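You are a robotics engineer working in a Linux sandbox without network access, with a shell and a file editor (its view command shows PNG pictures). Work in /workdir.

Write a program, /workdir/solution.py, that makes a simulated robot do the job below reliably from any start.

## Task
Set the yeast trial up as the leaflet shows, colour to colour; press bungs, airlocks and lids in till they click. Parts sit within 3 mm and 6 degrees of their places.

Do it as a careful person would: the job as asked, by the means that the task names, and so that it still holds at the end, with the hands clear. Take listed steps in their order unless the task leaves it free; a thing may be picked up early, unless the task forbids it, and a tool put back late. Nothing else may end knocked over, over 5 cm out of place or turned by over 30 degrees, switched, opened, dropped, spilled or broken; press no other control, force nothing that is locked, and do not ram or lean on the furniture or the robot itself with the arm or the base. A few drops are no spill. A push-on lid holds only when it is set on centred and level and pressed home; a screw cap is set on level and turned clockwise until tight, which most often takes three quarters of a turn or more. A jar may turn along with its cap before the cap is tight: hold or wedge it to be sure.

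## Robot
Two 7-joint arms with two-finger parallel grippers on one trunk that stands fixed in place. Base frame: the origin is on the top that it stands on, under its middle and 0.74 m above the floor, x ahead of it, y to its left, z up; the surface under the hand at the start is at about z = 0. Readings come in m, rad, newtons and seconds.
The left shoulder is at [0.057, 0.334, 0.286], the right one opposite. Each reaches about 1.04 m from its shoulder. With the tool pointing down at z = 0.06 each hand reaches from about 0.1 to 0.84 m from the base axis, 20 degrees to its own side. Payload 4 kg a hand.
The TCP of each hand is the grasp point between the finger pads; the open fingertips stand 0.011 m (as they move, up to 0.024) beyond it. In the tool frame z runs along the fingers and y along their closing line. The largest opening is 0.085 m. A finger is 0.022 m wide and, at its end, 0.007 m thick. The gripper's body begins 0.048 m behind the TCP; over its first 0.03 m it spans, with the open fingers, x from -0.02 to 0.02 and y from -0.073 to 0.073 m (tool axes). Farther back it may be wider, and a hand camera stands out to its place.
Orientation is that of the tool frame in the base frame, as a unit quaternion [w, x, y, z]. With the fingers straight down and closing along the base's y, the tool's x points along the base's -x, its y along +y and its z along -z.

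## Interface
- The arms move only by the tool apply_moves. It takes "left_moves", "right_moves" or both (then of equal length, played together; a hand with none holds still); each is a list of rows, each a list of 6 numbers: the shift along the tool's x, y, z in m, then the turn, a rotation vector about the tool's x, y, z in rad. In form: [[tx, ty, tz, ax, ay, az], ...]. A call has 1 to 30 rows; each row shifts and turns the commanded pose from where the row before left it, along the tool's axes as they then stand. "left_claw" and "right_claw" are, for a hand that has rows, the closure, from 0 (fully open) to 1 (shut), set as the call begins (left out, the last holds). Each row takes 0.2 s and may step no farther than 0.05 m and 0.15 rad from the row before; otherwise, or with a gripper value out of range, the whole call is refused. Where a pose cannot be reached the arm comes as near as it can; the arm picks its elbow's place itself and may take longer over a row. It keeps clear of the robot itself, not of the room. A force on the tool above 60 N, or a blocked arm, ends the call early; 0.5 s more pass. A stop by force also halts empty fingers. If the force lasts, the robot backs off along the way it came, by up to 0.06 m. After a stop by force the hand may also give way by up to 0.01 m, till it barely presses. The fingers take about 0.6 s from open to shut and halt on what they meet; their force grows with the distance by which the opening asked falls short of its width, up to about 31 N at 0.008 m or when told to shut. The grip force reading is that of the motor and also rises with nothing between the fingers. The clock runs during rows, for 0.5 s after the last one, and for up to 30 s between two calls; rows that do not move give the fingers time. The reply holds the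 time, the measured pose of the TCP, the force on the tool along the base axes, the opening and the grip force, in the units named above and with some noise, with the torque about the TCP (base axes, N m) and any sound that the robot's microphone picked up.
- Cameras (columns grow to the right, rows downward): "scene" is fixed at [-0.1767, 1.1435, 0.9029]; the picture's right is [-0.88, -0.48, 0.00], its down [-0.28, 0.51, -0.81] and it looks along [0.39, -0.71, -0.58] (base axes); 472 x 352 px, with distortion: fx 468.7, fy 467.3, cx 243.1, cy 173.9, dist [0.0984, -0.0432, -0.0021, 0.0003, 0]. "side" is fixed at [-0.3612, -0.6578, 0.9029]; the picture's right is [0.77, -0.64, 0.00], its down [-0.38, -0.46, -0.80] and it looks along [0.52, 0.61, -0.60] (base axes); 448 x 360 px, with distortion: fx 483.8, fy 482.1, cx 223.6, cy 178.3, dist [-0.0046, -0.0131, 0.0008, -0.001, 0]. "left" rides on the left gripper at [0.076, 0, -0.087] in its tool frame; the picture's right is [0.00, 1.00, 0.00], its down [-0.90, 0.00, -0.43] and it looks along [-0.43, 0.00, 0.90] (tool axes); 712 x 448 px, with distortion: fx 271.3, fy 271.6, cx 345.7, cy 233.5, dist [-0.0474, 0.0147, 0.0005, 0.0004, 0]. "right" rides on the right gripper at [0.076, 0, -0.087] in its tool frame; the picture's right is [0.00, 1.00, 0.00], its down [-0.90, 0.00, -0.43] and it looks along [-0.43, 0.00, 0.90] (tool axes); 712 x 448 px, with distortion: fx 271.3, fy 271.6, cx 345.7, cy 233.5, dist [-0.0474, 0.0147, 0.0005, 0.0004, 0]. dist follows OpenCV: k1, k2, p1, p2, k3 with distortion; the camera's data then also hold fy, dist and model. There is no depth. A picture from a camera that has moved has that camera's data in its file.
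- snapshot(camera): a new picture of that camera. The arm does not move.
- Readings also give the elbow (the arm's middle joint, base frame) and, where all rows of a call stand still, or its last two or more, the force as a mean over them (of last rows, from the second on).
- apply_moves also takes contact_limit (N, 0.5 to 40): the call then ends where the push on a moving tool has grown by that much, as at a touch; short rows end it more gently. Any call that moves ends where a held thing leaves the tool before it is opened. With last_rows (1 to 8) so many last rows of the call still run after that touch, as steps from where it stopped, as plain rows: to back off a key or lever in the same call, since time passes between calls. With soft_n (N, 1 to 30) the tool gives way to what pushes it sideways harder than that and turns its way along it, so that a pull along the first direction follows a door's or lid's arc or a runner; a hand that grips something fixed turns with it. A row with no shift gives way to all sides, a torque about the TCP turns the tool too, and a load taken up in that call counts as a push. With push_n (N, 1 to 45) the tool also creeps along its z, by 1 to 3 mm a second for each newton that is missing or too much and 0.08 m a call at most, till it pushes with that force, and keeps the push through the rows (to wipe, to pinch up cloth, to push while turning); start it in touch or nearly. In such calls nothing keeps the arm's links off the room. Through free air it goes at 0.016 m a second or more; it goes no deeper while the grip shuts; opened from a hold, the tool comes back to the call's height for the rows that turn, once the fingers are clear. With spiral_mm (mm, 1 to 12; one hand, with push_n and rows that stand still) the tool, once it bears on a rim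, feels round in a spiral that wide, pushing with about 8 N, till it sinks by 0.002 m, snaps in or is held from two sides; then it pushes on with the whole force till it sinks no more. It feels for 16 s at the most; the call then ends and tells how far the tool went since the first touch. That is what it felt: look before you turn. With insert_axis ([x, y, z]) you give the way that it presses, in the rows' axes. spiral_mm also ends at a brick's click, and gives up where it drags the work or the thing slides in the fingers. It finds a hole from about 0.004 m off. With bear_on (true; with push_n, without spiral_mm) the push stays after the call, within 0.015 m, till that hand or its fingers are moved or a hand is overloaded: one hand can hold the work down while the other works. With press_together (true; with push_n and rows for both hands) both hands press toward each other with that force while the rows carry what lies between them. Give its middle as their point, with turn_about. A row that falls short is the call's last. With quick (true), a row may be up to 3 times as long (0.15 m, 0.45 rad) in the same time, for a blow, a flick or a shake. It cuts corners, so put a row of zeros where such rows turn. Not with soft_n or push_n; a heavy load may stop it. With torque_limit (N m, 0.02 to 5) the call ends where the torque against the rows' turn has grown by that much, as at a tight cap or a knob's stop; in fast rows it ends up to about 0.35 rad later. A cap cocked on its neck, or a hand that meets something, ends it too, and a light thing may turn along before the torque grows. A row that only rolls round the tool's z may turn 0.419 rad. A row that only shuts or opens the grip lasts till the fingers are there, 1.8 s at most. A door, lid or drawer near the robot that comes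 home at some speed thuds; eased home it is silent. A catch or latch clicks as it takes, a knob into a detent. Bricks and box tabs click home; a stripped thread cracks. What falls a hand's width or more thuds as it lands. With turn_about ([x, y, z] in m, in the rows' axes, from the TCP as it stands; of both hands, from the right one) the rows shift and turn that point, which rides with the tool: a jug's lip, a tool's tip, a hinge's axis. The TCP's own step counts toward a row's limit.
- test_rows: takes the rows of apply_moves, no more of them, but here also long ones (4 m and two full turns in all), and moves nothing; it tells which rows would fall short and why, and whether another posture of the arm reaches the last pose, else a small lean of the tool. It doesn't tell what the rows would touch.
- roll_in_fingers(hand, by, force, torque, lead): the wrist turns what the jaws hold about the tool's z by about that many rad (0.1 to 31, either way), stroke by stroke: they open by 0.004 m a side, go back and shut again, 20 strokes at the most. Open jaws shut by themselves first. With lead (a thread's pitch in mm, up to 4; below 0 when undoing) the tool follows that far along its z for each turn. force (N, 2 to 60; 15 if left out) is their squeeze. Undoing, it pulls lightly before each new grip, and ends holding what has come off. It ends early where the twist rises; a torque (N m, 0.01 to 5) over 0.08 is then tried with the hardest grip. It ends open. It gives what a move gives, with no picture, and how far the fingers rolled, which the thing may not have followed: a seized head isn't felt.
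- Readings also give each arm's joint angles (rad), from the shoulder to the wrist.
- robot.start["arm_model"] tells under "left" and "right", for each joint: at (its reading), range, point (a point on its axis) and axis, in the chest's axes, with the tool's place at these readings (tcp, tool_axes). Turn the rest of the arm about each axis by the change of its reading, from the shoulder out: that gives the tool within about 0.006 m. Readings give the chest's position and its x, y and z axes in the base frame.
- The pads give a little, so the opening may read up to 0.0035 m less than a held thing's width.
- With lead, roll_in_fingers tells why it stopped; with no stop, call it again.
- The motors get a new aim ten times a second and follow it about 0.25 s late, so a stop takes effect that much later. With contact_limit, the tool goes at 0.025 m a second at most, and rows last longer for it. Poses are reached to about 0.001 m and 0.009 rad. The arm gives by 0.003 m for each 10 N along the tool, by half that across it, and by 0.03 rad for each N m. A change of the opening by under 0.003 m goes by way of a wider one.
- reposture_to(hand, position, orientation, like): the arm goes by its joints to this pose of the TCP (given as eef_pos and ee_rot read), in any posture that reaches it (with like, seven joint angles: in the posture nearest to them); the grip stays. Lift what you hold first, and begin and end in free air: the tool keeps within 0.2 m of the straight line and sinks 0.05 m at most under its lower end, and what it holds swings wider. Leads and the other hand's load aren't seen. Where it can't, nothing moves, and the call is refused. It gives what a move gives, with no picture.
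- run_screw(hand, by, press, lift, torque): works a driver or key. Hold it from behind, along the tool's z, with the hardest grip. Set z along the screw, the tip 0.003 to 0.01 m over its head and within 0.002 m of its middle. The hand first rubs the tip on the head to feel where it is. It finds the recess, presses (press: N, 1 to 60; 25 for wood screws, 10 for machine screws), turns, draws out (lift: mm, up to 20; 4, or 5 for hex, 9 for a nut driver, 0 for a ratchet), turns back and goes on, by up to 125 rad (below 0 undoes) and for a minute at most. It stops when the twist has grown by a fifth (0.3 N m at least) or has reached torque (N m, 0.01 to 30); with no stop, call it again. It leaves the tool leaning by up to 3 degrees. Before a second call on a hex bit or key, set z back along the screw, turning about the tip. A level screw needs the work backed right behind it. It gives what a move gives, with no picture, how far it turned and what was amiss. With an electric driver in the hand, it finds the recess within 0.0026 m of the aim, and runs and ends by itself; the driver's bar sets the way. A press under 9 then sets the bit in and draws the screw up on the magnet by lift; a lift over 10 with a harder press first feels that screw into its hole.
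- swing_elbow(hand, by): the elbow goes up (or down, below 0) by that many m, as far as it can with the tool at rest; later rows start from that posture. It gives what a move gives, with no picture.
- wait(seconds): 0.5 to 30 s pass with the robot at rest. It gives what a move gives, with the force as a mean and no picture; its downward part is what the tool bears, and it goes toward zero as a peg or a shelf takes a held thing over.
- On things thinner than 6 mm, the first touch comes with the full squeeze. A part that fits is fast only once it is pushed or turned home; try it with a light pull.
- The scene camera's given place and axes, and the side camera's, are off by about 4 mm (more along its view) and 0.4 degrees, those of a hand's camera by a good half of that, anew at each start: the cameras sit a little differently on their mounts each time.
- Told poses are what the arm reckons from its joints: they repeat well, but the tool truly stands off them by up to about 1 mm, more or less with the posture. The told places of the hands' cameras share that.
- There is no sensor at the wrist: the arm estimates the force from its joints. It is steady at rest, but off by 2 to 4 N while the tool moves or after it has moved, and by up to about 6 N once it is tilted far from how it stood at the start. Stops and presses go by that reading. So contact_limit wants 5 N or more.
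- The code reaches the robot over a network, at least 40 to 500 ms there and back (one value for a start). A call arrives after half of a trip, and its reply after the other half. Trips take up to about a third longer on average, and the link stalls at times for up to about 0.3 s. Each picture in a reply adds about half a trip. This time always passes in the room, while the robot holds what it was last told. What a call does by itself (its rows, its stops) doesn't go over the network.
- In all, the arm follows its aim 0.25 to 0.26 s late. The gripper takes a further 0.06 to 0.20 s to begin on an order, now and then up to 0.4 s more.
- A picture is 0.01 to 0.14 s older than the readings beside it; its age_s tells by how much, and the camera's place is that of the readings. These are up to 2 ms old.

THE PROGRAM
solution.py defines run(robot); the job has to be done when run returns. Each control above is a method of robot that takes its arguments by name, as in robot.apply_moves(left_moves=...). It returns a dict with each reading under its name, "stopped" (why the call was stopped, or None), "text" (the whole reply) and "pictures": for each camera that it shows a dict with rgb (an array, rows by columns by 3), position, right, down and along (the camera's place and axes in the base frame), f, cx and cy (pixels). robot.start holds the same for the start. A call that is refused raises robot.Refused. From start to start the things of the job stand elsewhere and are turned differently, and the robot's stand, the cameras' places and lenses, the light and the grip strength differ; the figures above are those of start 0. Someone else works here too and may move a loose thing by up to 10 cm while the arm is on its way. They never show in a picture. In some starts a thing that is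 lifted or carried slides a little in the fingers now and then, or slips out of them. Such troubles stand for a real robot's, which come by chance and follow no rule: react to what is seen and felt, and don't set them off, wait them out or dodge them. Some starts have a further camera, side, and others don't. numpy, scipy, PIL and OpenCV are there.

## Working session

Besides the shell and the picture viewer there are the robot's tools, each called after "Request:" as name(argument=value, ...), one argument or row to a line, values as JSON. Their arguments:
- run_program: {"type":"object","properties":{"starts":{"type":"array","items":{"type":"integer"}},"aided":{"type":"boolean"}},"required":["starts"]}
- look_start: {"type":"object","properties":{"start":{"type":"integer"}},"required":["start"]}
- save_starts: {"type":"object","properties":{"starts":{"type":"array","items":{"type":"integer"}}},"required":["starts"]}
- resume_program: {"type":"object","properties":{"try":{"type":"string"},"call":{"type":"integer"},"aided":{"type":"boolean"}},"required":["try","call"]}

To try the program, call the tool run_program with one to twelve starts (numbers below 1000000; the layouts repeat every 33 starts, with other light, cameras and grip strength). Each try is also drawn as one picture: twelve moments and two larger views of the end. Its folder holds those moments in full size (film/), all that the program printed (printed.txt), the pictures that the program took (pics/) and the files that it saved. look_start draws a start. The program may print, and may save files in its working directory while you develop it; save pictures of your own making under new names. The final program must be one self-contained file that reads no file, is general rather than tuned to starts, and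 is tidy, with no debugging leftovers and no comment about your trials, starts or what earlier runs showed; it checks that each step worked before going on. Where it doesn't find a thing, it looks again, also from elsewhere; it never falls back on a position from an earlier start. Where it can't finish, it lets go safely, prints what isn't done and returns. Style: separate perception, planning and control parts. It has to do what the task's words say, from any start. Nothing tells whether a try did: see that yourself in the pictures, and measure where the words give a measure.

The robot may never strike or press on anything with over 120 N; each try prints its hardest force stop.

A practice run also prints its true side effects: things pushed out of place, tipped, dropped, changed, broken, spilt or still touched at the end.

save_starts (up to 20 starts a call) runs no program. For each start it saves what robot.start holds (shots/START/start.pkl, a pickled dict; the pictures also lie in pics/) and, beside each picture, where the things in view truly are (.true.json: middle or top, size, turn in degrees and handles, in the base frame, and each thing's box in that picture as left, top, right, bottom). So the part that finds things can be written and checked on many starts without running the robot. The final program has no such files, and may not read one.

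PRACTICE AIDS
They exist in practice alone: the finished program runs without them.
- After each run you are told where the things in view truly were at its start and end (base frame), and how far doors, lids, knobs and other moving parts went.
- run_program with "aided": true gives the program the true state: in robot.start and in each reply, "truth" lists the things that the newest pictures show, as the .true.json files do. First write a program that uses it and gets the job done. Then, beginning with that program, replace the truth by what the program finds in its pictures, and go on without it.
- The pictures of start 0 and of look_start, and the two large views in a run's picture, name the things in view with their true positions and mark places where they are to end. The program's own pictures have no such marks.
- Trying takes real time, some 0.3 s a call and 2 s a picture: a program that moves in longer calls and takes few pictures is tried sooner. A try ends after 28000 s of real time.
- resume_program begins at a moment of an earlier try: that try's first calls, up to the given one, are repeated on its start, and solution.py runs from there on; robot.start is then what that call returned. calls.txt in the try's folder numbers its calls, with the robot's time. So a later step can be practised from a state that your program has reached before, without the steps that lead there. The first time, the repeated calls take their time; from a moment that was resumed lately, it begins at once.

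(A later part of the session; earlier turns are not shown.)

```bash
cd /workdir; cat src/d2_hands.py
```

```text
class Hands:
    """The skills: taking a part, fitting it and setting it down, each under the hand's camera."""

    # For each kind that clicks: how far the arm may give way under the press, and its steps.
    PRESSES = {"bung": (0.008, 0.002), "airlock": (0.005, 0.0008), "lid": (0.013, 0.0015)}
    # Aims to try, along the fingers and across them, when a part comes down on the rim.
    OFFSETS = np.array([(0, 0), (0, 0), (1.3, 0), (-1.3, 0), (0, 1.2), (0, -1.2)]) / 1000
    EMPTY = 0.0035    # the fingers shut farther than this on nothing only

    def __init__(self, mover, eyes):
        self.mover, self.eyes = mover, eyes
        self.body, self.planner, self.scene = mover.body, mover.planner, eyes.scene

    def _go(self, hand, goal, step=0.03, touch=None):
        if not self.body.move(hand, goal, step, touch=touch):
            self._check_grip(hand)
            raise Setback("the hand was stopped")

    def _check_grip(self, hand, doubt=False):
        """Make sure that the part is still held; if the grip has gone slack, shut it anew."""
        if hand in self.mover.loads:
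            if doubt or self.body.squeeze(hand) < 3:
                self.body.grip(hand, 0)
            if self.body.opening(hand) < self.EMPTY:
                raise Setback("the part has slipped out")

    # ---- taking

    def take(self, part, transfer):
        hand, body, middle = transfer.hand, self.body, part.shape.length / 2 * Z
        opening = self.planner.widest_opening(hand, part, transfer.take, transfer.span)
        planned, tool = part.pose, transfer.take
        self.mover.engage(hand)
        self.mover.travel(hand, backed(tool, Planner.HOVER), opening)
        for back in (0.035, 0.012):
            view = self.eyes.view(hand)
            gone = self.eyes.vanished(view, [part]) + ([] if self.eyes.refit(part, view) else [part])
            if gone:
                raise Setback("a part has been moved", gone)
            tool = motion(planned, part.pose, middle) @ transfer.take
            if separation(tool, transfer.take)[0] > 0.008 or angle_between(planned[:3, 2], part.axis) > 0.2:
                raise Setback("the part lies otherwise than was planned for")
            self._go(hand, backed(tool, back), 0.02 if back > 0.02 else 0.008, None if back > 0.02 else 10)
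        if not body.correct(hand, tool, 0.004, touch=10):
            raise Setback("the fingers met something", [part])
        width = body.grip(hand, 0)
        if not transfer.width - 0.006 < width < transfer.span + 0.004:
            body.grip(hand, opening)
            raise Setback("the fingers missed the part", [part])
        held = invert(body.pose(hand)) @ tool @ transfer.held
        held[1] = transfer.held[1]    # the pads centre the part
        held = frame(held[:3, 3], held[:3, 2])
        self.mover.loads[hand] = part, held
        if not body.track(hand, self.planner.way_out(hand, part, body.pose(hand) @ held, body.aim[hand], width)):
            self._check_grip(hand)
            raise Setback("the part won't lift")
        self._look_in_hand(hand)

    def _look_in_hand(self, hand):
        """Check that the part is still held and measure how.  Gives the view."""
        self._check_grip(hand)
        part, held = self.mover.loads[hand]
        view = self.eyes.view(hand)
        held, rating = self.eyes.in_hand(part, view, held)
        self._check_grip(hand, doubt=rating < 0.3)
        self.mover.loads[hand] = part, held
        part.pose = view.tool @ held
        view.occluders += part.solids()
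        return view

    def _tool_for(self, hand, goal, planned):
        """The tool pose near the planned one that brings the held part to the goal."""
        return motion(planned @ self.mover.loads[hand][1], goal, np.zeros(3)) @ planned

    def _let_go(self, hand, stack=()):
        """Open the fingers and draw them off the part."""
        body = self.body
        part, held = self.mover.loads.pop(hand)
        part.pose, part.views = body.pose(hand) @ held, []
        opening = self.planner.widest_opening(hand, part, body.pose(hand), body.opening(hand) + 0.001, stack)
        body.grip(hand, opening)
        if not body.track(hand, [backed(body.aim[hand], back) for back in (0.01, 0.025, 0.05, 0.075)]):
            raise Setback("the hand was stopped as it drew back")

    # ---- setting down

    def set_down(self, part, transfer):
        hand, body = transfer.hand, self.body
        tool = self._tool_for(hand, transfer.goal, transfer.leave)
        self.mover.travel(hand, self.planner.way_out(hand, part, transfer.goal, tool, transfer.width)[-1])
        gone = self.eyes.vanished(self._look_in_hand(hand), [part])
        if gone:
            raise Setback("a part has been moved", gone)
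        tool = self._tool_for(hand, transfer.goal, transfer.leave)
        way = self.planner.way_out(hand, part, transfer.goal, tool, transfer.width)
        if not body.track(hand, way[::-1]):
            raise Setback("the hand was stopped")
        body.correct(hand, shifted(tool, -0.0005 * Z), 0.0015, touch=6)
        self._check_grip(hand)
        self._let_go(hand)
        part.pose = transfer.rest
        if not self.eyes.refit(part, self.eyes.view(hand)):
            raise Setback("the part didn't stay where it was put", [part])

    # ---- fitting

    def fit(self, part, transfer, colour):
        hand, body, scene = transfer.hand, self.body, self.scene
        shape = part.shape
        above = shifted(self._tool_for(hand, scene.seat(part.kind, colour), transfer.leave), (shape.depth + 0.035) * Z)
        self.mover.travel(hand, above)
        views = [self._look_in_hand(hand)]
        aside = self.planner.step_aside(hand, above, self.mover.spheres(hand), self.mover.surroundings(hand))
        if aside is not None:
            self._go(hand, aside)
            views.append(self._look_in_hand(hand))
        for miss in self.OFFSETS:
            mouth = self._find_mouth(part, colour, views)
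            seat = frame(mouth - shape.depth * Z)
            self._go(hand, shifted(self._tool_for(hand, seat, transfer.leave), (shape.depth + 0.018) * Z))
            views = views[:2] + [self._look_in_hand(hand)]
            mouth = self._find_mouth(part, colour, views)
            across = unit(transfer.leave[:3, 1] * [1, 1, 0])
            seat = frame(mouth - shape.depth * Z + miss[0] * np.cross(across, Z) + miss[1] * across)
            home = self._tool_for(hand, seat, transfer.leave)
            if self.planner.finger_gap(hand, home, transfer.width, scene.stack(mouth)) < 0.0003:
                raise Setback(f"the {part.kind} has slid too far into the fingers")
            if self._insert(hand, part, home):
                break
            self._go(hand, shifted(self._tool_for(hand, seat, transfer.leave), (shape.depth + 0.035) * Z), 0.01)
            views = [self._look_in_hand(hand)]
        else:
            if part.kind == "lid":    # then it is most likely upside down
                self.mover.loads[hand] = part, flipped(part.kind, self.mover.loads[hand][1])
            raise Setback(f"the {part.kind} won't go in")
        self._let_go(hand, scene.stack(mouth))
        part.pose, part.placed = frame(mouth * [1, 1, 0] + (Bench.HOLE_FLOOR + shape.seat) * Z), colour

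    def _find_mouth(self, part, colour, views):
        scene = self.scene
        if part.kind == "bottle":
            holder = self.eyes.refit_holder(views)
            return transform(holder @ invert(scene.bench.pose), scene.mouth(part.kind, colour)[None])[0]
        carrier = scene.carrier(part.kind, colour)
        self.eyes.refit_stack(carrier, views)
        return carrier.top

    def _insert(self, hand, part, home):
        """Lower the held part till the tool is at home, and press.  Tells whether it went in."""
        body, depth = self.body, part.shape.depth

        def height():
            self._check_grip(hand)
            return body.pose(hand)[2, 3] - home[2, 3]

        def lower(to, step, touch=None):
            body.shift(hand, (to - height()) * Z, step, touch)
            return height() < to + 0.0025
        self._go(hand, shifted(home, (depth + 0.004) * Z), 0.006)
        self._check_grip(hand)
        self.mover.steady(hand, shifted(home, (depth + 0.004) * Z))
        clicks = body.heard("snap")
        went_in = lower(depth - 0.0045, 0.002) and lower(0.003 * (part.kind != "bell"), 0.003, 9)
        if went_in and part.kind == "bottle":
            body.shift(hand, -0.006 * Z, 0.001, touch=6)
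        if went_in and part.kind == "bell":    # it drops the rest of the way, and stays where it lands
            self.mover.steady(hand, home)
        if part.kind in self.PRESSES and height() < 0.007:
            if part.kind == "airlock":    # a hard grip would lever the bung out of the bottle
                body.grip(hand, body.opening(hand) - 0.0032)
            went_in = self._press(hand, part.kind, clicks)
        body.relax(hand)
        return went_in

    def _press(self, hand, kind, clicks):
        """Push down, step by step, till one more click is heard.  Tells whether it was."""
        body, (limit, step) = self.body, self.PRESSES[kind]
        for _ in range(int((limit + 0.007) / step)):
            if body.heard("snap") > clicks or body.lag(hand) > limit:
                break
            body.shift(hand, -step * Z)
        return body.heard("snap") > clicks

    def press_again(self, part):
        """Pinch a fitted part and press it.  Tells whether it clicked."""
        body, clicks = self.body, self.body.heard("snap")
        hand, tool, opening = self.planner.pinch(part)
        if hand is None:
            raise Setback(f"found no way to get at the {part.kind}")
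        self.mover.engage(hand)
        self.mover.travel(hand, backed(tool, Planner.HOVER), opening)
        planned = part.pose
        self.eyes.refit_stack(part, [self.eyes.view(hand)])
        tool = shifted(tool, (part.pose - planned)[:3, 3] * [1, 1, 0])
        self._go(hand, tool, 0.015)
        body.grip(hand, 2 * part.shape.radius - 0.004)
        clicked = self._press(hand, part.kind, clicks)
        body.relax(hand)
        body.grip(hand, opening)
        self._go(hand, backed(body.aim[hand], 0.075), 0.02)
        return clicked

    # ---- after a setback

    def recover(self, hand):
        """Draw the hand back and set down what it holds."""
        body, loads = self.body, self.mover.loads
        for _ in range(3):
            try:
                self.mover.withdraw(hand)
                if hand not in loads or body.opening(hand) < self.EMPTY:
                    break
                transfer = self.planner.unload(hand, *loads[hand], body.opening(hand))
                if transfer:
                    return self.set_down(loads[hand][0], transfer)
            except Setback as setback:
                self.scene.doubt(setback.lost)
        if hand in loads:
            part, held = loads.pop(hand)
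            part.pose = body.pose(hand) @ held
            self.scene.doubt([part])
            body.grip(hand, max(0.05, body.opening(hand) + 0.012))
```

View /workdir/runs/029_start163/film.png

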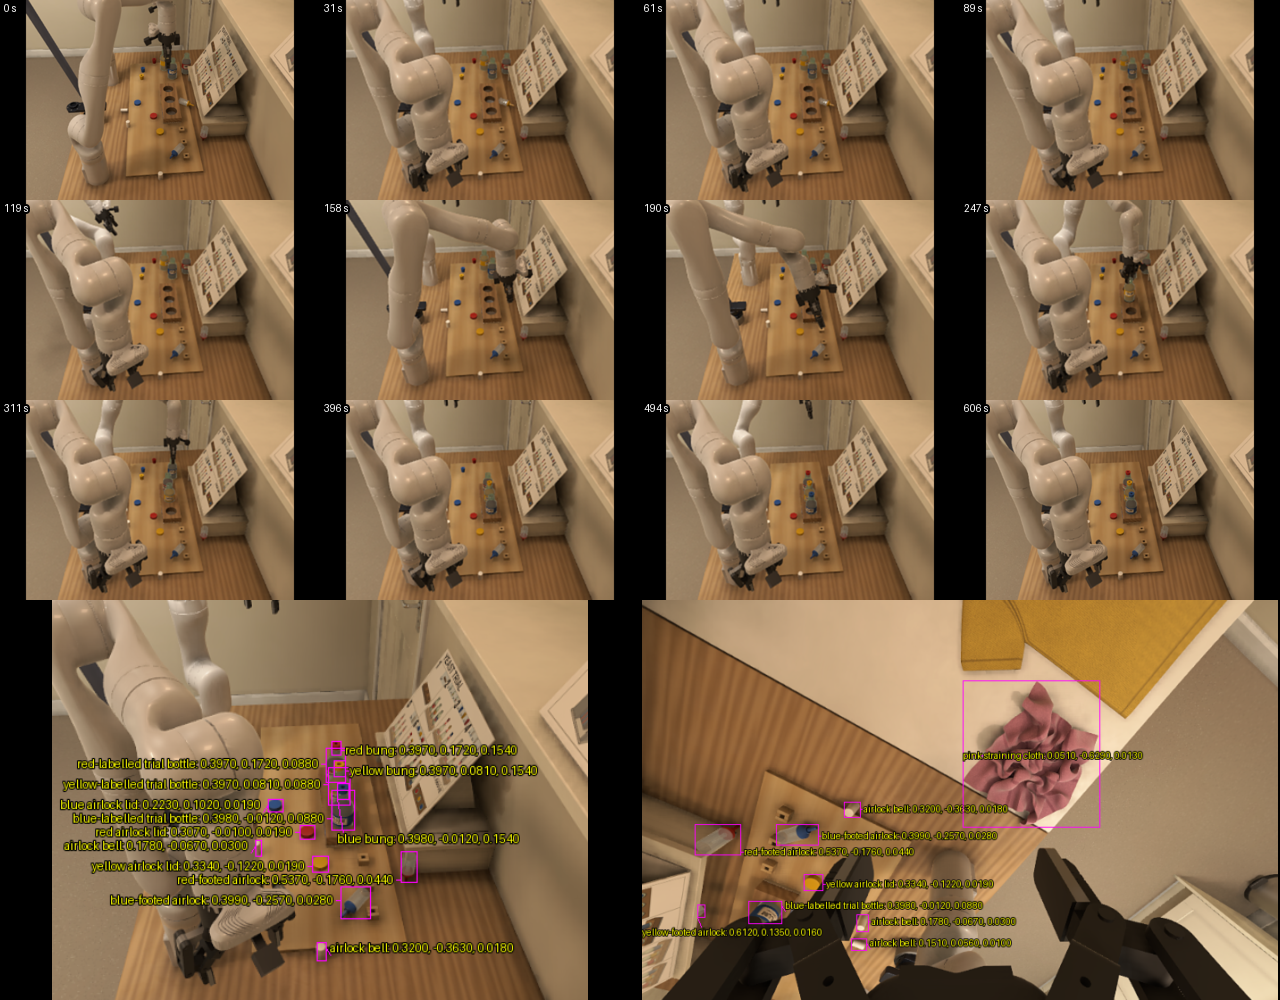

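View /workdir/runs/029_start156/film.png

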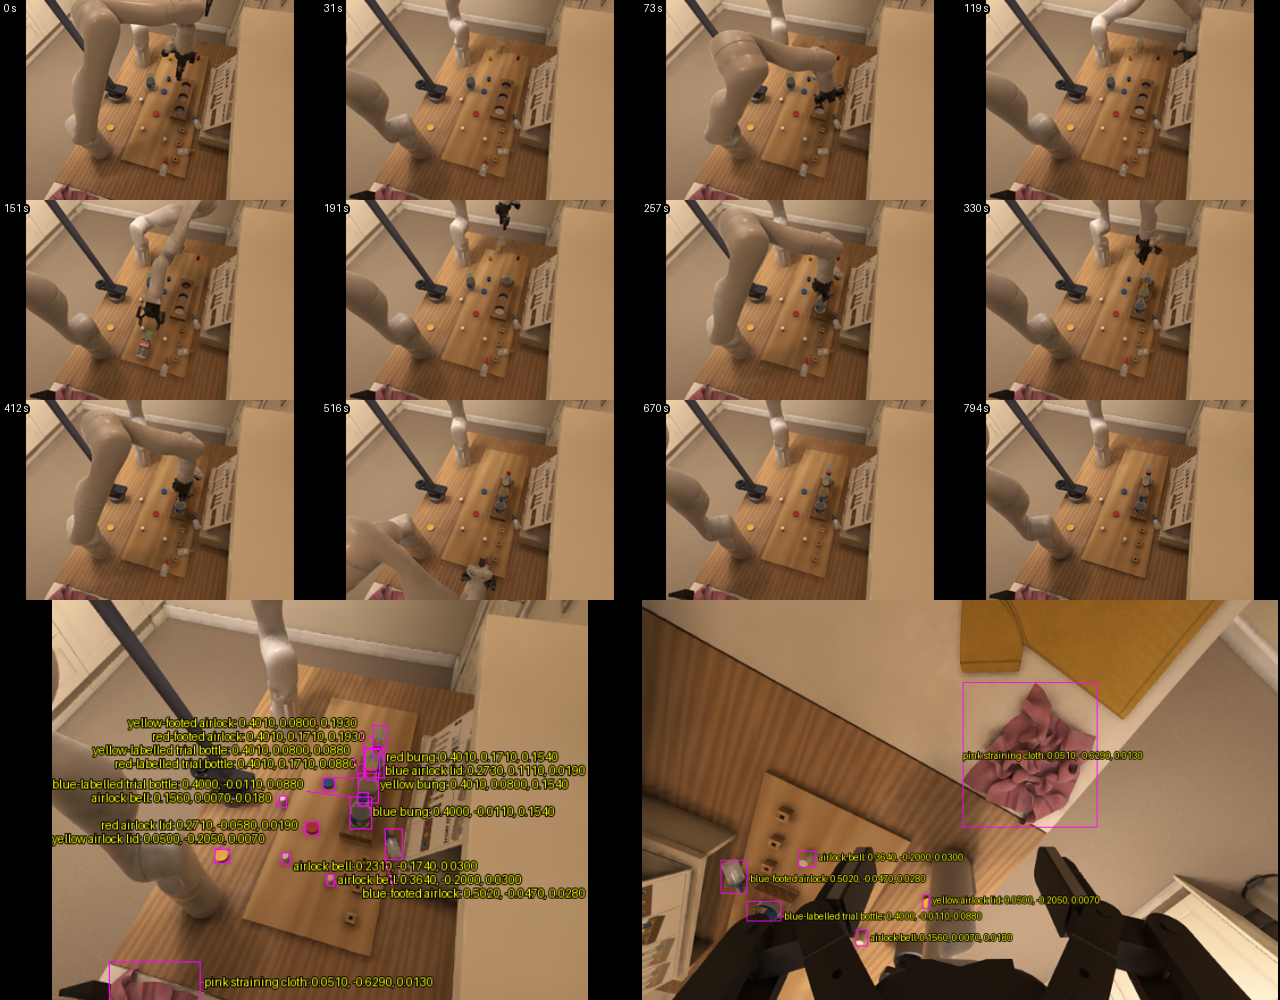

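```bash
cd /workdir; cat src/c2_planner.py
```

```text
@dataclass
class Holds:
    """The ways to grip one kind of part, as poses of the tool in the part's frame."""
    poses: np.ndarray
    widths: np.ndarray
    costs: np.ndarray          # for carrying the part at all
    fitting_costs: np.ndarray  # on top of that, for fitting it into its place
    shut: np.ndarray           # spheres of the fingers as they hold it
    open: np.ndarray           # and as they just clear it


# For each kind: heights of the pads' lowest corner on the part; and, for fitting it, the tool's best
# tilt from the part's axis with its leeway.  At a positive tilt the camera is on the side of the foot.
GRIP_HEIGHTS = {"bottle": (0.116, 0.050), "bung": (0.019, 0.011, 0.004), "airlock": (0.047, 0.060, 0.034, -0.009),
                "bell": (0.025, 0.016, 0.009), "lid": (0.0025, -0.004)}
FITTING_TILTS = {"bottle": (0, 60), "bung": (0, 20), "airlock": (45, 60), "bell": (0, 15), "lid": (0, 20)}
# For pressing a fitted part again: how high the pads' front corners are on it, and how far past its axis.
PINCHES = {"bung": (0.0275, 0.003), "airlock": (0.055, 0.01), "lid": (0.012, 0.01)}
PAD_WIDTH, PAD_LENGTH = 0.022, 0.037
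FINGER_SLACK = 0.0045


def side_grips(kind):
    """Poses of the fingertips on the sides of a part, each with the tool's tilt and a cost."""
    tilts = [sign * tilt for tilt in (15, 30, 45, 60, 75, 90, 110, 130) for sign in (1, -1)]
    for degrees, low, beside in itertools.product([0] + tilts, GRIP_HEIGHTS[kind], (0, 0.002, 0.004, 0.007)):
        tilt = np.radians(abs(degrees))
        x, z = np.array([np.cos(tilt), 0, -np.sin(tilt)]), np.array([-np.sin(tilt), 0, -np.cos(tilt)])
        corner = (beside + np.interp(abs(degrees), (0, 45, 90, 130), (0.011, 0, -0.009, -0.015))) * X + low * Z
        tips = frame(corner - PAD_WIDTH / 2 * x, z, x if degrees >= 0 else -x)
        cost = 40 * beside + 0.002 * abs(degrees) + 0.1 * (degrees < 0)
        yield tips, degrees, cost
        if not SHAPES[kind].long and abs(degrees) in (0, 30, 45, 60):    # it may stand on its head
            yield flipped(kind, np.eye(4)) @ tips, (180 - abs(degrees)) * (-1 if degrees >= 0 else 1), cost + 0.3


@functools.cache
def holds_for(kind):
    shape, rows = SHAPES[kind], []
    along = np.arange(0.0005, shape.length, 0.001)
    for tips, degrees, cost in side_grips(kind):
        x, _, z = transform(invert(tips), along[:, None] * Z).T
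        touched = (np.abs(x) < PAD_WIDTH / 2) & (np.abs(z + PAD_LENGTH / 2) < PAD_LENGTH / 2)
        if touched.sum() < 7:
            continue
        radii = np.interp(along[touched], shape.heights[1:-1], shape.radii[1:-1])
        bite = -z[touched][radii > radii.max() - 0.0004].min()    # how far the tips pass its thickest part
        if bite < 0.0035:
            continue
        cost += 0.15 * max(0, 10 - touched.sum()) + 300 * max(0, 0.007 - bite)
        best, leeway = FITTING_TILTS[kind]
        fitting = ((abs(degrees) - best) / leeway) ** 2 + 0.5 * (degrees < 0)
        if kind == "airlock" and degrees < 30:
            fitting += 3    # its stem would be out of the camera's sight
        rows.append((tips, 2 * radii.max(), cost, fitting))
    if not shape.long:    # end to end, which serves to get it out of a corner
        rows += [(frame(shape.length / 2 * Z - (shape.radius - 0.004) * X, -X, x), shape.length, 2.0, np.inf)
                 for x in (Y, -Y)]
    holds = []
    for tips, width, *costs in rows:
        pose = backed(tips, fingertip_reach(width))
        opened = finger_spheres(width + 2 * FINGER_SLACK)
        gaps = [clearance(transform(pose, spheres[:, :3]), spheres[:, 3], shape.solids(np.eye(4)))
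                for spheres in (HAND_SPHERES, opened)]
        if gaps[0] > 0.006 and gaps[1] > 0:
            holds.append((pose, width, *costs, finger_spheres(width), opened))
    return Holds(*(np.array(column) for column in zip(*holds)))


@dataclass
class Transfer:
    """One carry: the tool poses at which a hand takes a part and lets go of it."""
    hand: str
    take: np.ndarray
    leave: np.ndarray
    held: np.ndarray    # the part's pose on the tool
    width: float        # between the pads as they hold it
    span: float         # and as they first meet it
    cost: float
    final: bool
    rest: np.ndarray    # the pose in which the part ends

    @property
    def goal(self):
        return self.leave @ self.held


class Planner:
    """Finds grips, viewpoints and ways for the arms that keep clear of everything known."""

    HOVER, LIFT = 0.09, 0.008
    WAY_OUT = (0, 0.012, 0.024, 0.036, 0.05, 0.07)
    SPINS = spins(24)

    def __init__(self, arms, scene):
        self.arms, self.scene = arms, scene
        self.random = np.random.default_rng(0)
        self.failures = []    # the transfers that have gone wrong since a part was last fitted

    # ---- clearance

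    def surroundings(self, hand, but=(), other_joints=None):
        """Solids around a hand; the other arm counts as parked unless its joints are given."""
        other = other_hand(hand)
        if other_joints is None:
            other_joints = self.parking(other)[1]
        return (self.scene.solids(but) + CAMERA_POST + [self.arms[other].column(0.012)]
                + self.arms[other].solids(other_joints))

    def arm_gap(self, hand, q, solids):
        arm = self.arms[hand]
        return clearance(arm.link_centres(arm.forward(q)[1]), arm.LINK_RADIUS, solids)

    def hand_gap(self, hand, poses, spheres, solids, enough=0.03):
        return clearance(transform(poses, spheres[..., :3]), spheres[..., 3],
                         solids + [self.arms[hand].column()], enough)

    def gap(self, hand, q, spheres, solids):
        """Clearance of the whole arm with the spheres that ride on its tool."""
        poses = self.arms[hand].forward(q)[0]
        return np.minimum(self.hand_gap(hand, poses, spheres, solids), self.arm_gap(hand, q, solids))

    # ---- ways

    @functools.cache
    def parking(self, hand):
        side = np.sign(self.arms[hand].foot[1])
        pose = frame(self.arms[hand].foot + [0.15, side * 0.26, 0.38], -Z, X + 1.7 * side * Y)
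        return pose, self.arms[hand].posture(pose[None])[0][0]

    def joint_line(self, hand, start, end, step):
        """Postures from start to end, so close that the tool moves by a step or a row's turn."""
        poses = self.arms[hand].forward(np.linspace(start, end, 25))[0]
        distance, angle = separation(poses[:-1], poses[1:])
        return np.linspace(start, end, 2 + int(24 * max(distance.max() / step, angle.max() / (3.3 * step))))

    def route(self, hand, start, goal, spheres, solids):
        """A clear chain of (pose, posture) from the joints at the start to the goal pose, or None."""
        arm = self.arms[hand]
        here = arm.forward(start)[0][0]
        stops = [goal]
        for pose in (here, goal):
            upright = frame(pose[:3, 3], -Z, pose[:3, 0] - pose[:3, 2] * pose[2, 0])
            inward = arm.foot + 0.3 * unit((pose[:3, 3] - arm.foot) * [1, 1, 0])
            stops += [shifted(pose, rise * Z) for rise in (0.05, 0.11, 0.19)]
            stops += [backed(pose, 0.06), shifted(pose, [-0.1, 0, 0]), shifted(pose, [-0.1, 0, 0.12]),
                      shifted(upright, max(0.05, 0.38 - pose[2, 3]) * Z)]
            stops += [frame(inward + height * Z, -Z, upright[:3, 0]) for height in (0.29, 0.4)]
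        for _ in range(3):
            chain = self._shortest_chain(hand, start, np.array(stops), spheres, solids)
            if chain:
                return chain
            picks = np.array(stops)[self.random.integers(len(stops), size=25)]
            stops += list(shifted(picks, self.random.normal([-0.02, 0, 0.02], 0.07, (len(picks), 3))))
        return None

    def _shortest_chain(self, hand, start, stops, spheres, solids):
        """The shortest way to the first of the stops, by any of the others."""
        arm, wanted = self.arms[hand], 0.02
        postures, reached = arm.posture(stops)
        if not reached[0]:
            return None
        stops = np.concatenate([arm.forward(start)[0], stops[reached]])
        postures = np.vstack([start, postures[reached]])
        gaps = self.gap(hand, postures, spheres, solids)
        margins = np.minimum(wanted, gaps - 0.003)
        usable = {k for k in range(1, len(stops)) if k == 1 or gaps[k] > min(wanted, gaps[:2].min())}
        distances = separation(stops[:, None], stops)[0]
        lengths = 0.05 + np.maximum(distances, 0.15 * np.abs(postures[:, None] - postures).max(axis=-1))

        def clear(a, b):
            """Near an end that is close to something, the way may be as close as that end."""
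            path = self.joint_line(hand, postures[a], postures[b], 0.015)
            gain = 0.004 * np.arange(len(path))
            needed = np.minimum(margins[a] + gain, margins[b] + gain[::-1])
            needed = np.minimum(needed, np.clip(margins[[a, b]].min() + 0.008, 0.012, wanted))
            return np.all(self.gap(hand, path, spheres, solids) >= needed)
        queue, done = [(0.0, 0.0, [0])], set()
        while queue:
            _, length, chain = heapq.heappop(queue)
            last = chain[-1]
            if last in done or (last and not clear(*chain[-2:])):
                continue
            if last == 1:
                return [(stops[k], postures[k]) for k in chain[1:]]
            done.add(last)
            for k in usable - done:
                total = length + lengths[last, k]
                heapq.heappush(queue, (total + (k != 1) * lengths[k, 1], total, chain + [k]))
        return None

    def viewpoint(self, hand, start, eyes, target, spheres, solids):
        """Of the tool poses that look at the target from one of the eyes, a near and clear one
        that has the picture's long side along the table."""
        eyes = np.atleast_2d(eyes)
        cameras = (frame(eyes, target - eyes)[:, None] @ spins(12)).reshape(-1, 4, 4)
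        poses = turned(cameras, -0.18 * cameras[:, :3, 0], cameras[:, :3, 3]) @ invert(CAMERA_MOUNT)
        postures, reached = self.arms[hand].posture(poses)
        costs = (0.3 * np.abs(postures - start).max(axis=1) + poses[:, 2, 2] - 3 * np.abs(poses[:, 1, 1])
                 + 0.5 * np.repeat(np.arange(len(eyes)), 12) / len(eyes))
        reached &= (self.gap(hand, postures, spheres, solids) > 0.025) & (self.arms[hand].room(postures) > 0.15)
        return poses[reached][costs[reached].argmin()] if reached.any() else None

    def step_aside(self, hand, tool, spheres, solids):
        """A clear pose nearby from which the camera looks past the held part at what is under it."""
        camera = (tool @ CAMERA_MOUNT)[:3, 3] - tool[:3, 3]
        for share in (1, 0.6):
            pose = shifted(tool, share * (-0.05 * unit(camera * [1, 1, 0]) + 0.015 * Z))
            postures, reached = self.arms[hand].posture(line(tool, pose, 0.02))
            if (reached.all() and self.arms[hand].room(postures).min() > 0.1
                    and self.gap(hand, postures, spheres, solids).min() > 0.012):
                return pose
        return None

    # ---- grips

    def failures_at(self, hand, tools):
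        """How often the hand has failed at about these poses; half counts if it was turned otherwise."""
        count = np.zeros(len(tools))
        for transfer in self.failures:
            for pose in (transfer.take, transfer.leave) if transfer.hand == hand else ():
                distance, angle = separation(tools, pose)
                count += (distance < 0.05) * np.where(angle < 0.5, 1, 0.5)
        return count

    def access(self, hand, part, pose, wanted=True, final=False, but=(), span=None):
        """For each hold, the cost and the tool pose of its best use on the part at this pose:
        to come up to it with open fingers and carry it off, or the other way round.  With a
        span, the fingers open that wide and turn the part into this pose as they shut."""
        holds, arm = holds_for(part.kind), self.arms[hand]
        opened = holds.open
        if span:
            opened = np.broadcast_to(finger_spheres(span + 2 * FINGER_SLACK), opened.shape)
            wanted = (holds.widths > 1.9 * part.shape.radius) & np.isfinite(holds.fitting_costs)
        stack = self.scene.stack(pose[:3, 3]) if final else []
        ground, board, *others = self.surroundings(hand, (part, *but, *stack))
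        bearing = [ground, board] + [solid for below in stack for solid in below.solids()]
        solids = bearing + others
        pose = frame(pose[:3, 3], pose[:3, 2], Z + 0.01 * X)
        index = np.flatnonzero(np.broadcast_to(wanted, holds.costs.shape))
        tools = ((pose @ self.SPINS) @ holds.poses[index, None]).reshape(-1, 4, 4)
        index = np.repeat(index, len(self.SPINS))
        low_wrist = 1 - ramp(backed(tools, 0.2)[:, 2, 3], 0.08, 0.14)
        costs = 1.5 * np.abs(tools[:, 2, 1]) + 0.5 * (1 + tools[:, 2, 2]) ** 2 + 5 * low_wrist
        costs += 2 * np.maximum(self.failures_at(hand, tools) - 1, 0)

        def require(margins, comfort=1e-9):
            nonlocal index, tools, costs
            keep = margins > 0
            costs = costs + 1.5 * (1 - ramp(margins, 0, comfort)) ** 2
            index, tools, costs = index[keep], tools[keep], costs[keep]

        def margin(poses, fingers):
            return np.minimum(self.hand_gap(hand, poses, fingers[index], others, 0.012) - 0.002,
                              0.5 * (self.hand_gap(hand, poses, HAND_SPHERES, solids) - 0.005)).min(axis=0)

        require(0.55 - np.maximum(tools[:, 2, 2], np.abs(tools[:, 2, 1])))
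        require(self.hand_gap(hand, tools, holds.shut[index], bearing, 0.003) - 0.0012)
        if span:
            require(self.hand_gap(hand, tools, opened[index], part.solids(), 0.003) - 0.002)
        require(margin(tools[None], opened))
        require(margin(np.stack([backed(tools, back) for back in (*self.WAY_OUT, self.HOVER)]), opened), 0.009)
        way_out = margin(np.stack([shifted(tools, rise * Z) for rise in self.WAY_OUT[1:]]), holds.shut)
        if not final:
            slanting = np.stack([backed(shifted(tools, self.LIFT * Z), back) for back in self.WAY_OUT])
            carried = self.hand_gap(hand, slanting @ invert(tools), part.shape.spheres(pose), others, 0.012).min(axis=0)
            way_out = np.maximum(way_out, np.minimum(margin(slanting, holds.shut), carried - 0.002))
        require(way_out, 0.004)
        for back, rise in ((0, 0), (self.HOVER, 0), (0, 0.06)):
            if len(index):
                postures, reached = arm.posture(shifted(backed(tools, back), rise * Z))
                margins = np.minimum(10 * (self.arm_gap(hand, postures, solids) - 0.008), arm.room(postures) - 0.12)
                costs = costs + 0.01 * np.square(postures[:, 6])
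                require(np.where(reached, margins, -1), 0.15)
        best_costs, best_tools = np.full(len(holds.costs), np.inf), np.zeros((len(holds.costs), 4, 4))
        order = np.argsort(-costs)
        best_costs[index[order]], best_tools[index[order]] = costs[order], tools[order]
        return best_costs, best_tools

    def takes(self, part, pose, but=(), span=None):
        """For each hand, what it costs to take the part with each hold, and the tool poses."""
        holds = holds_for(part.kind)
        options = {}
        for hand in HANDS:
            costs, tools = self.access(hand, part, pose, but=but, span=span)
            if part.kind == "bottle":    # it would swing in a grip far to the side of its middle
                lever = norm((tools[:, :3, 3] - transform(pose, 0.055 * Z[None]))[:, :2])
                costs = np.where(lever > 0.035, np.inf, costs)
            options[hand] = costs + holds.costs, tools
        return options

    def carry(self, part, takes, goal, final):
        """The cheapest way to bring the part to the goal in one grip, or None."""
        holds, best = holds_for(part.kind), None
        for hand, (costs, tools) in takes.items():
            if np.isfinite(costs).any():
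                leave_costs, leaves = self.access(hand, part, goal, np.isfinite(costs), final)
                total = costs + leave_costs + (holds.fitting_costs if final else 0)
                k = total.argmin()
                if np.isfinite(total[k]) and (best is None or total[k] < best.cost):
                    best = Transfer(hand, tools[k], leaves[k], invert(holds.poses[k]),
                                    holds.widths[k], holds.widths[k], total[k], final, goal)
        return best

    def free_spots(self, part):
        """Points on the board with room around them, the best first."""
        bench = self.scene.bench
        low, high = np.array(bench.BOARD)
        points = transform(bench.pose, grid(low + 0.04, high - 0.035, 0.015).reshape(-1, 3))
        fixed = [*bench.furniture, *CAMERA_POST, *(arm.column() for arm in self.arms.values())]
        loose = [solid for other in self.scene.parts if other is not part for solid in other.solids()]
        room = np.minimum(clearance((points + 0.03 * Z)[:, None], 0, loose, 0.075),
                          clearance((points + 0.03 * Z)[:, None], 0, fixed, 0.11) - 0.035)
        scores = room - 0.08 * norm(points - bench.pose[:3, 3] + 0.12 * X)
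        for other in self.scene.doubted:
            scores[norm(points - other.middle) < 0.17] = -np.inf
        scores[room < part.shape.radius + 0.02] = -np.inf
        spots = []
        while np.isfinite(scores.max()) and len(spots) < 4:
            spots.append(points[scores.argmax()])
            scores[norm(points - spots[-1]) < 0.11] = -np.inf
        return spots

    def room_for(self, part, pose):
        """The gap between the part at this pose and all else but what it rests on."""
        spheres = part.shape.spheres(pose)
        return clearance(spheres[:, :3], spheres[:, 3], self.scene.solids((part,))[2:])

    def ways_to_rest(self, kind, spot):
        """Groups of poses in which a part can be let go on a spot, the safest first.  Each comes
        with the pose in which the part then ends, and with a cost for the risk."""
        yaws = np.array([-0.5, 0.5, 1, 0]) * np.pi
        upright = resting_poses(kind, self.scene.bench, spot[None])[0]
        lying = resting_poses(kind, self.scene.bench, np.tile(spot, (len(yaws), 1)), yaws)
        if kind == "airlock":
            return [[(pose, pose, 0) for pose in lying]]
        groups = [[(upright, upright, 0)]]
        if kind == "lid":    # set on its rim at a slant, it falls flat
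            groups.append([(turned(upright, tilt * np.cross(Z, way), upright[:3, 3] + SHAPES[kind].radius * way),
                            upright, tilt) for tilt in (0.45, 0.9) for way in heading(yaws)])
        groups.append([(pose, pose, 8 if kind == "lid" else 2) for pose in lying])
        if kind != "bottle":
            groups.append([(flipped(kind, upright), flipped(kind, upright), 8)])
        return groups

    def put_down(self, part, takes, onward=lambda pose: 0, good_enough=3):
        """The best way to set the part down in the open, or None; onward(pose) is the cost
        of what then remains to be done with it."""
        best, least = None, np.inf
        for group in zip(*(self.ways_to_rest(part.kind, spot) for spot in self.free_spots(part))):
            for goal, rest, risk in itertools.chain(*group):
                transfer = self.room_for(part, goal) > 0.012 and self.carry(part, takes, goal, False)
                if transfer and transfer.cost + risk < least:
                    transfer = replace(transfer, cost=transfer.cost + risk + onward(rest), rest=rest)
                    if transfer.cost < least:
                        best, least = transfer, transfer.cost
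                    if least < good_enough:
                        return best
            if least < good_enough + 2:
                break
        return best

    def unload(self, hand, part, held, width):
        """A way to set down the part in the hand, by the known hold that is most like its own."""
        holds, own = holds_for(part.kind), invert(held)
        unlike = (norm(holds.poses[:, 2, :3] - own[2, :3]) + 30 * np.abs(holds.poses[:, 2, 3] - own[2, 3]))
        costs = np.where(unlike <= np.sort(unlike)[3], unlike, np.inf)
        return self.put_down(part, {hand: (costs, holds.poses)})

    def into_the_open(self, part):
        """A way to bring the part to a free spot, or None.  Where the fingers can't take a lying
        part squarely, they take it askew and turn it as they shut."""
        transfer = self.put_down(part, self.takes(part, part.pose))
        if transfer or not part.lies:
            return transfer
        low, high, radius = max(part.shape.blocks, key=lambda block: block[2])
        pivot = part.pose[:3, 3] + (low + high) / 2 * part.axis
        for skew in np.radians([20, -20, 32, -32, 44, -44]):
            poses = [backed(turned(part.pose, skew * Z, pivot), by) for by in (0, 0.003, -0.003, 0.006, -0.006)]
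            pose = next((pose for pose in poses if self.room_for(part, pose) > 0), None)
            span = (2 * radius + PAD_WIDTH * abs(np.sin(skew))) / np.cos(skew) + 0.004
            if span + 2 * FINGER_SLACK < FULL_OPENING and pose is not None:
                transfer = self.put_down(part, self.takes(part, pose, span=span))
                if transfer:
                    return replace(transfer, span=span)
        return None

    def next_transfer(self, part, seat):
        """The next carry toward the part's seat: straight there, or to a better place first."""
        takes = self.takes(part, part.pose)
        direct = self.carry(part, takes, seat, True)
        unavoidable = min(costs.min() for costs, _ in takes.values())
        if not np.isfinite(unavoidable):
            return self.into_the_open(part)
        if direct and part.leans and not part.shape.long:    # it can't be measured well enough so
            direct.cost += 5
        if direct and direct.cost < unavoidable + 2.5:
            return direct

        def onward(pose):
            """A short part is best stood upright before it is fitted."""
            final = part.shape.long or pose[2, 2] > 0.9
            goal = seat if final else resting_poses(part.kind, self.scene.bench, pose[None, :3, 3])[0]
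            transfer = self.carry(part, self.takes(part, pose), goal, final)
            return (1.5 if final else 3) + transfer.cost if transfer else 20.0
        staged = self.put_down(part, takes, onward, unavoidable + 3)
        return staged if staged and (direct is None or staged.cost < direct.cost) else direct

    def pinch(self, part):
        """A hand, a tool pose and an opening by which the pads' corners take a fitted part
        from the side, between its carrier and what it carries."""
        height, beyond = PINCHES[part.kind]
        hold = frame(np.zeros(3), -X - Z, X - Z)
        corner = height * Z - beyond * X
        hold = backed(shifted(hold, corner + PAD_WIDTH / 2 * hold[:3, 0]), fingertip_reach(2 * part.shape.radius))
        tools = (frame(part.pose[:3, 3]) @ self.SPINS @ (hold @ spins(2))[:, None]).reshape(-1, 4, 4)
        opening, best, most = 2 * part.shape.radius + 0.022, (None, None), 0.01
        spheres = np.vstack([HAND_SPHERES, finger_spheres(opening)])
        for hand, arm in self.arms.items():
            solids, margins = self.surroundings(hand, self.scene.stack(part.middle)), []
            for back in (0, self.HOVER):
                postures, reached = arm.posture(backed(tools, back))
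                margins += [reached * self.gap(hand, postures, spheres, solids), 0.05 * arm.room(postures)]
            margins = np.min(margins, axis=0)
            if margins.max() > most:
                best, most = (hand, tools[margins.argmax()]), margins.max()
        return *best, opening

    def take_cost(self, part, pose, but=()):
        return min(costs.min() for costs, _ in self.takes(part, pose, but).values())

    def gets_shut_in(self, part):
        """Whether the part is better taken now than at its turn, when the stacks stand."""
        scene = self.scene
        if part.kind == "bottle" or scene.bench.holder.distance(part.middle) > 0.09:
            return False
        earlier = [other for other in scene.parts if STEPS.index(other.kind) <= STEPS.index(part.kind)]
        scene.ghosts = scene.finished_stacks()
        later = self.take_cost(part, part.pose, earlier)
        scene.ghosts = []
        return later > 1.5 and self.take_cost(part, part.pose, earlier) <= later - 0.7

    def blocker(self, part):
        """The loose neighbour that keeps the fingers from this part, or None."""
        gaps = {other: norm(other.middle - part.middle) for other in self.scene.loose() if other is not part}
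        neighbours = sorted((other for other in gaps if gaps[other] < 0.16), key=gaps.get)
        for count, other in enumerate(neighbours, 1):
            if np.isfinite(self.take_cost(part, part.pose, neighbours[:count])):
                return other
        return next((other for other in neighbours if gaps[other] < 0.09), None)

    def finger_gap(self, hand, tool, width, stack):
        """How far the shut fingers keep from the parts of a stack."""
        return self.hand_gap(hand, tool, finger_spheres(width), [solid for part in stack for solid in part.solids()])

    def widest_opening(self, hand, part, tool, width, stack=()):
        """How far the fingers may open around the part at this tool pose and on the way to it."""
        solids = self.surroundings(hand, (part, *stack))[2:]
        floor = self.scene.solids()[:2]
        way = np.array([backed(tool, back) for back in (*self.WAY_OUT, self.HOVER)])
        for slack in (0.012, 0.009, 0.0065):
            fingers = finger_spheres(min(FULL_OPENING, width + 2 * slack))
            if (self.hand_gap(hand, way, fingers, solids).min() > 0.006
                    and self.hand_gap(hand, tool, fingers, floor) > 0.002):
                return min(FULL_OPENING, width + 2 * slack)
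        return width + 2 * FINGER_SLACK

    def way_out(self, hand, part, pose, tool, width):
        """The tool poses by which a part at this pose is lifted clear: straight up if there is room."""
        solids = self.surroundings(hand, (part,))[2:]
        spheres = np.vstack([HAND_SPHERES, finger_spheres(width), part.shape.spheres(invert(tool) @ pose)])
        lifted = shifted(tool, self.LIFT * Z)
        ways = [np.array([lifted, *(shifted(tool, rise * Z) for rise in self.WAY_OUT[2:])]),
                np.array([backed(lifted, back) for back in self.WAY_OUT])]
        return max(ways, key=lambda way: self.hand_gap(hand, way[1:], spheres, solids, 0.008).min())
```

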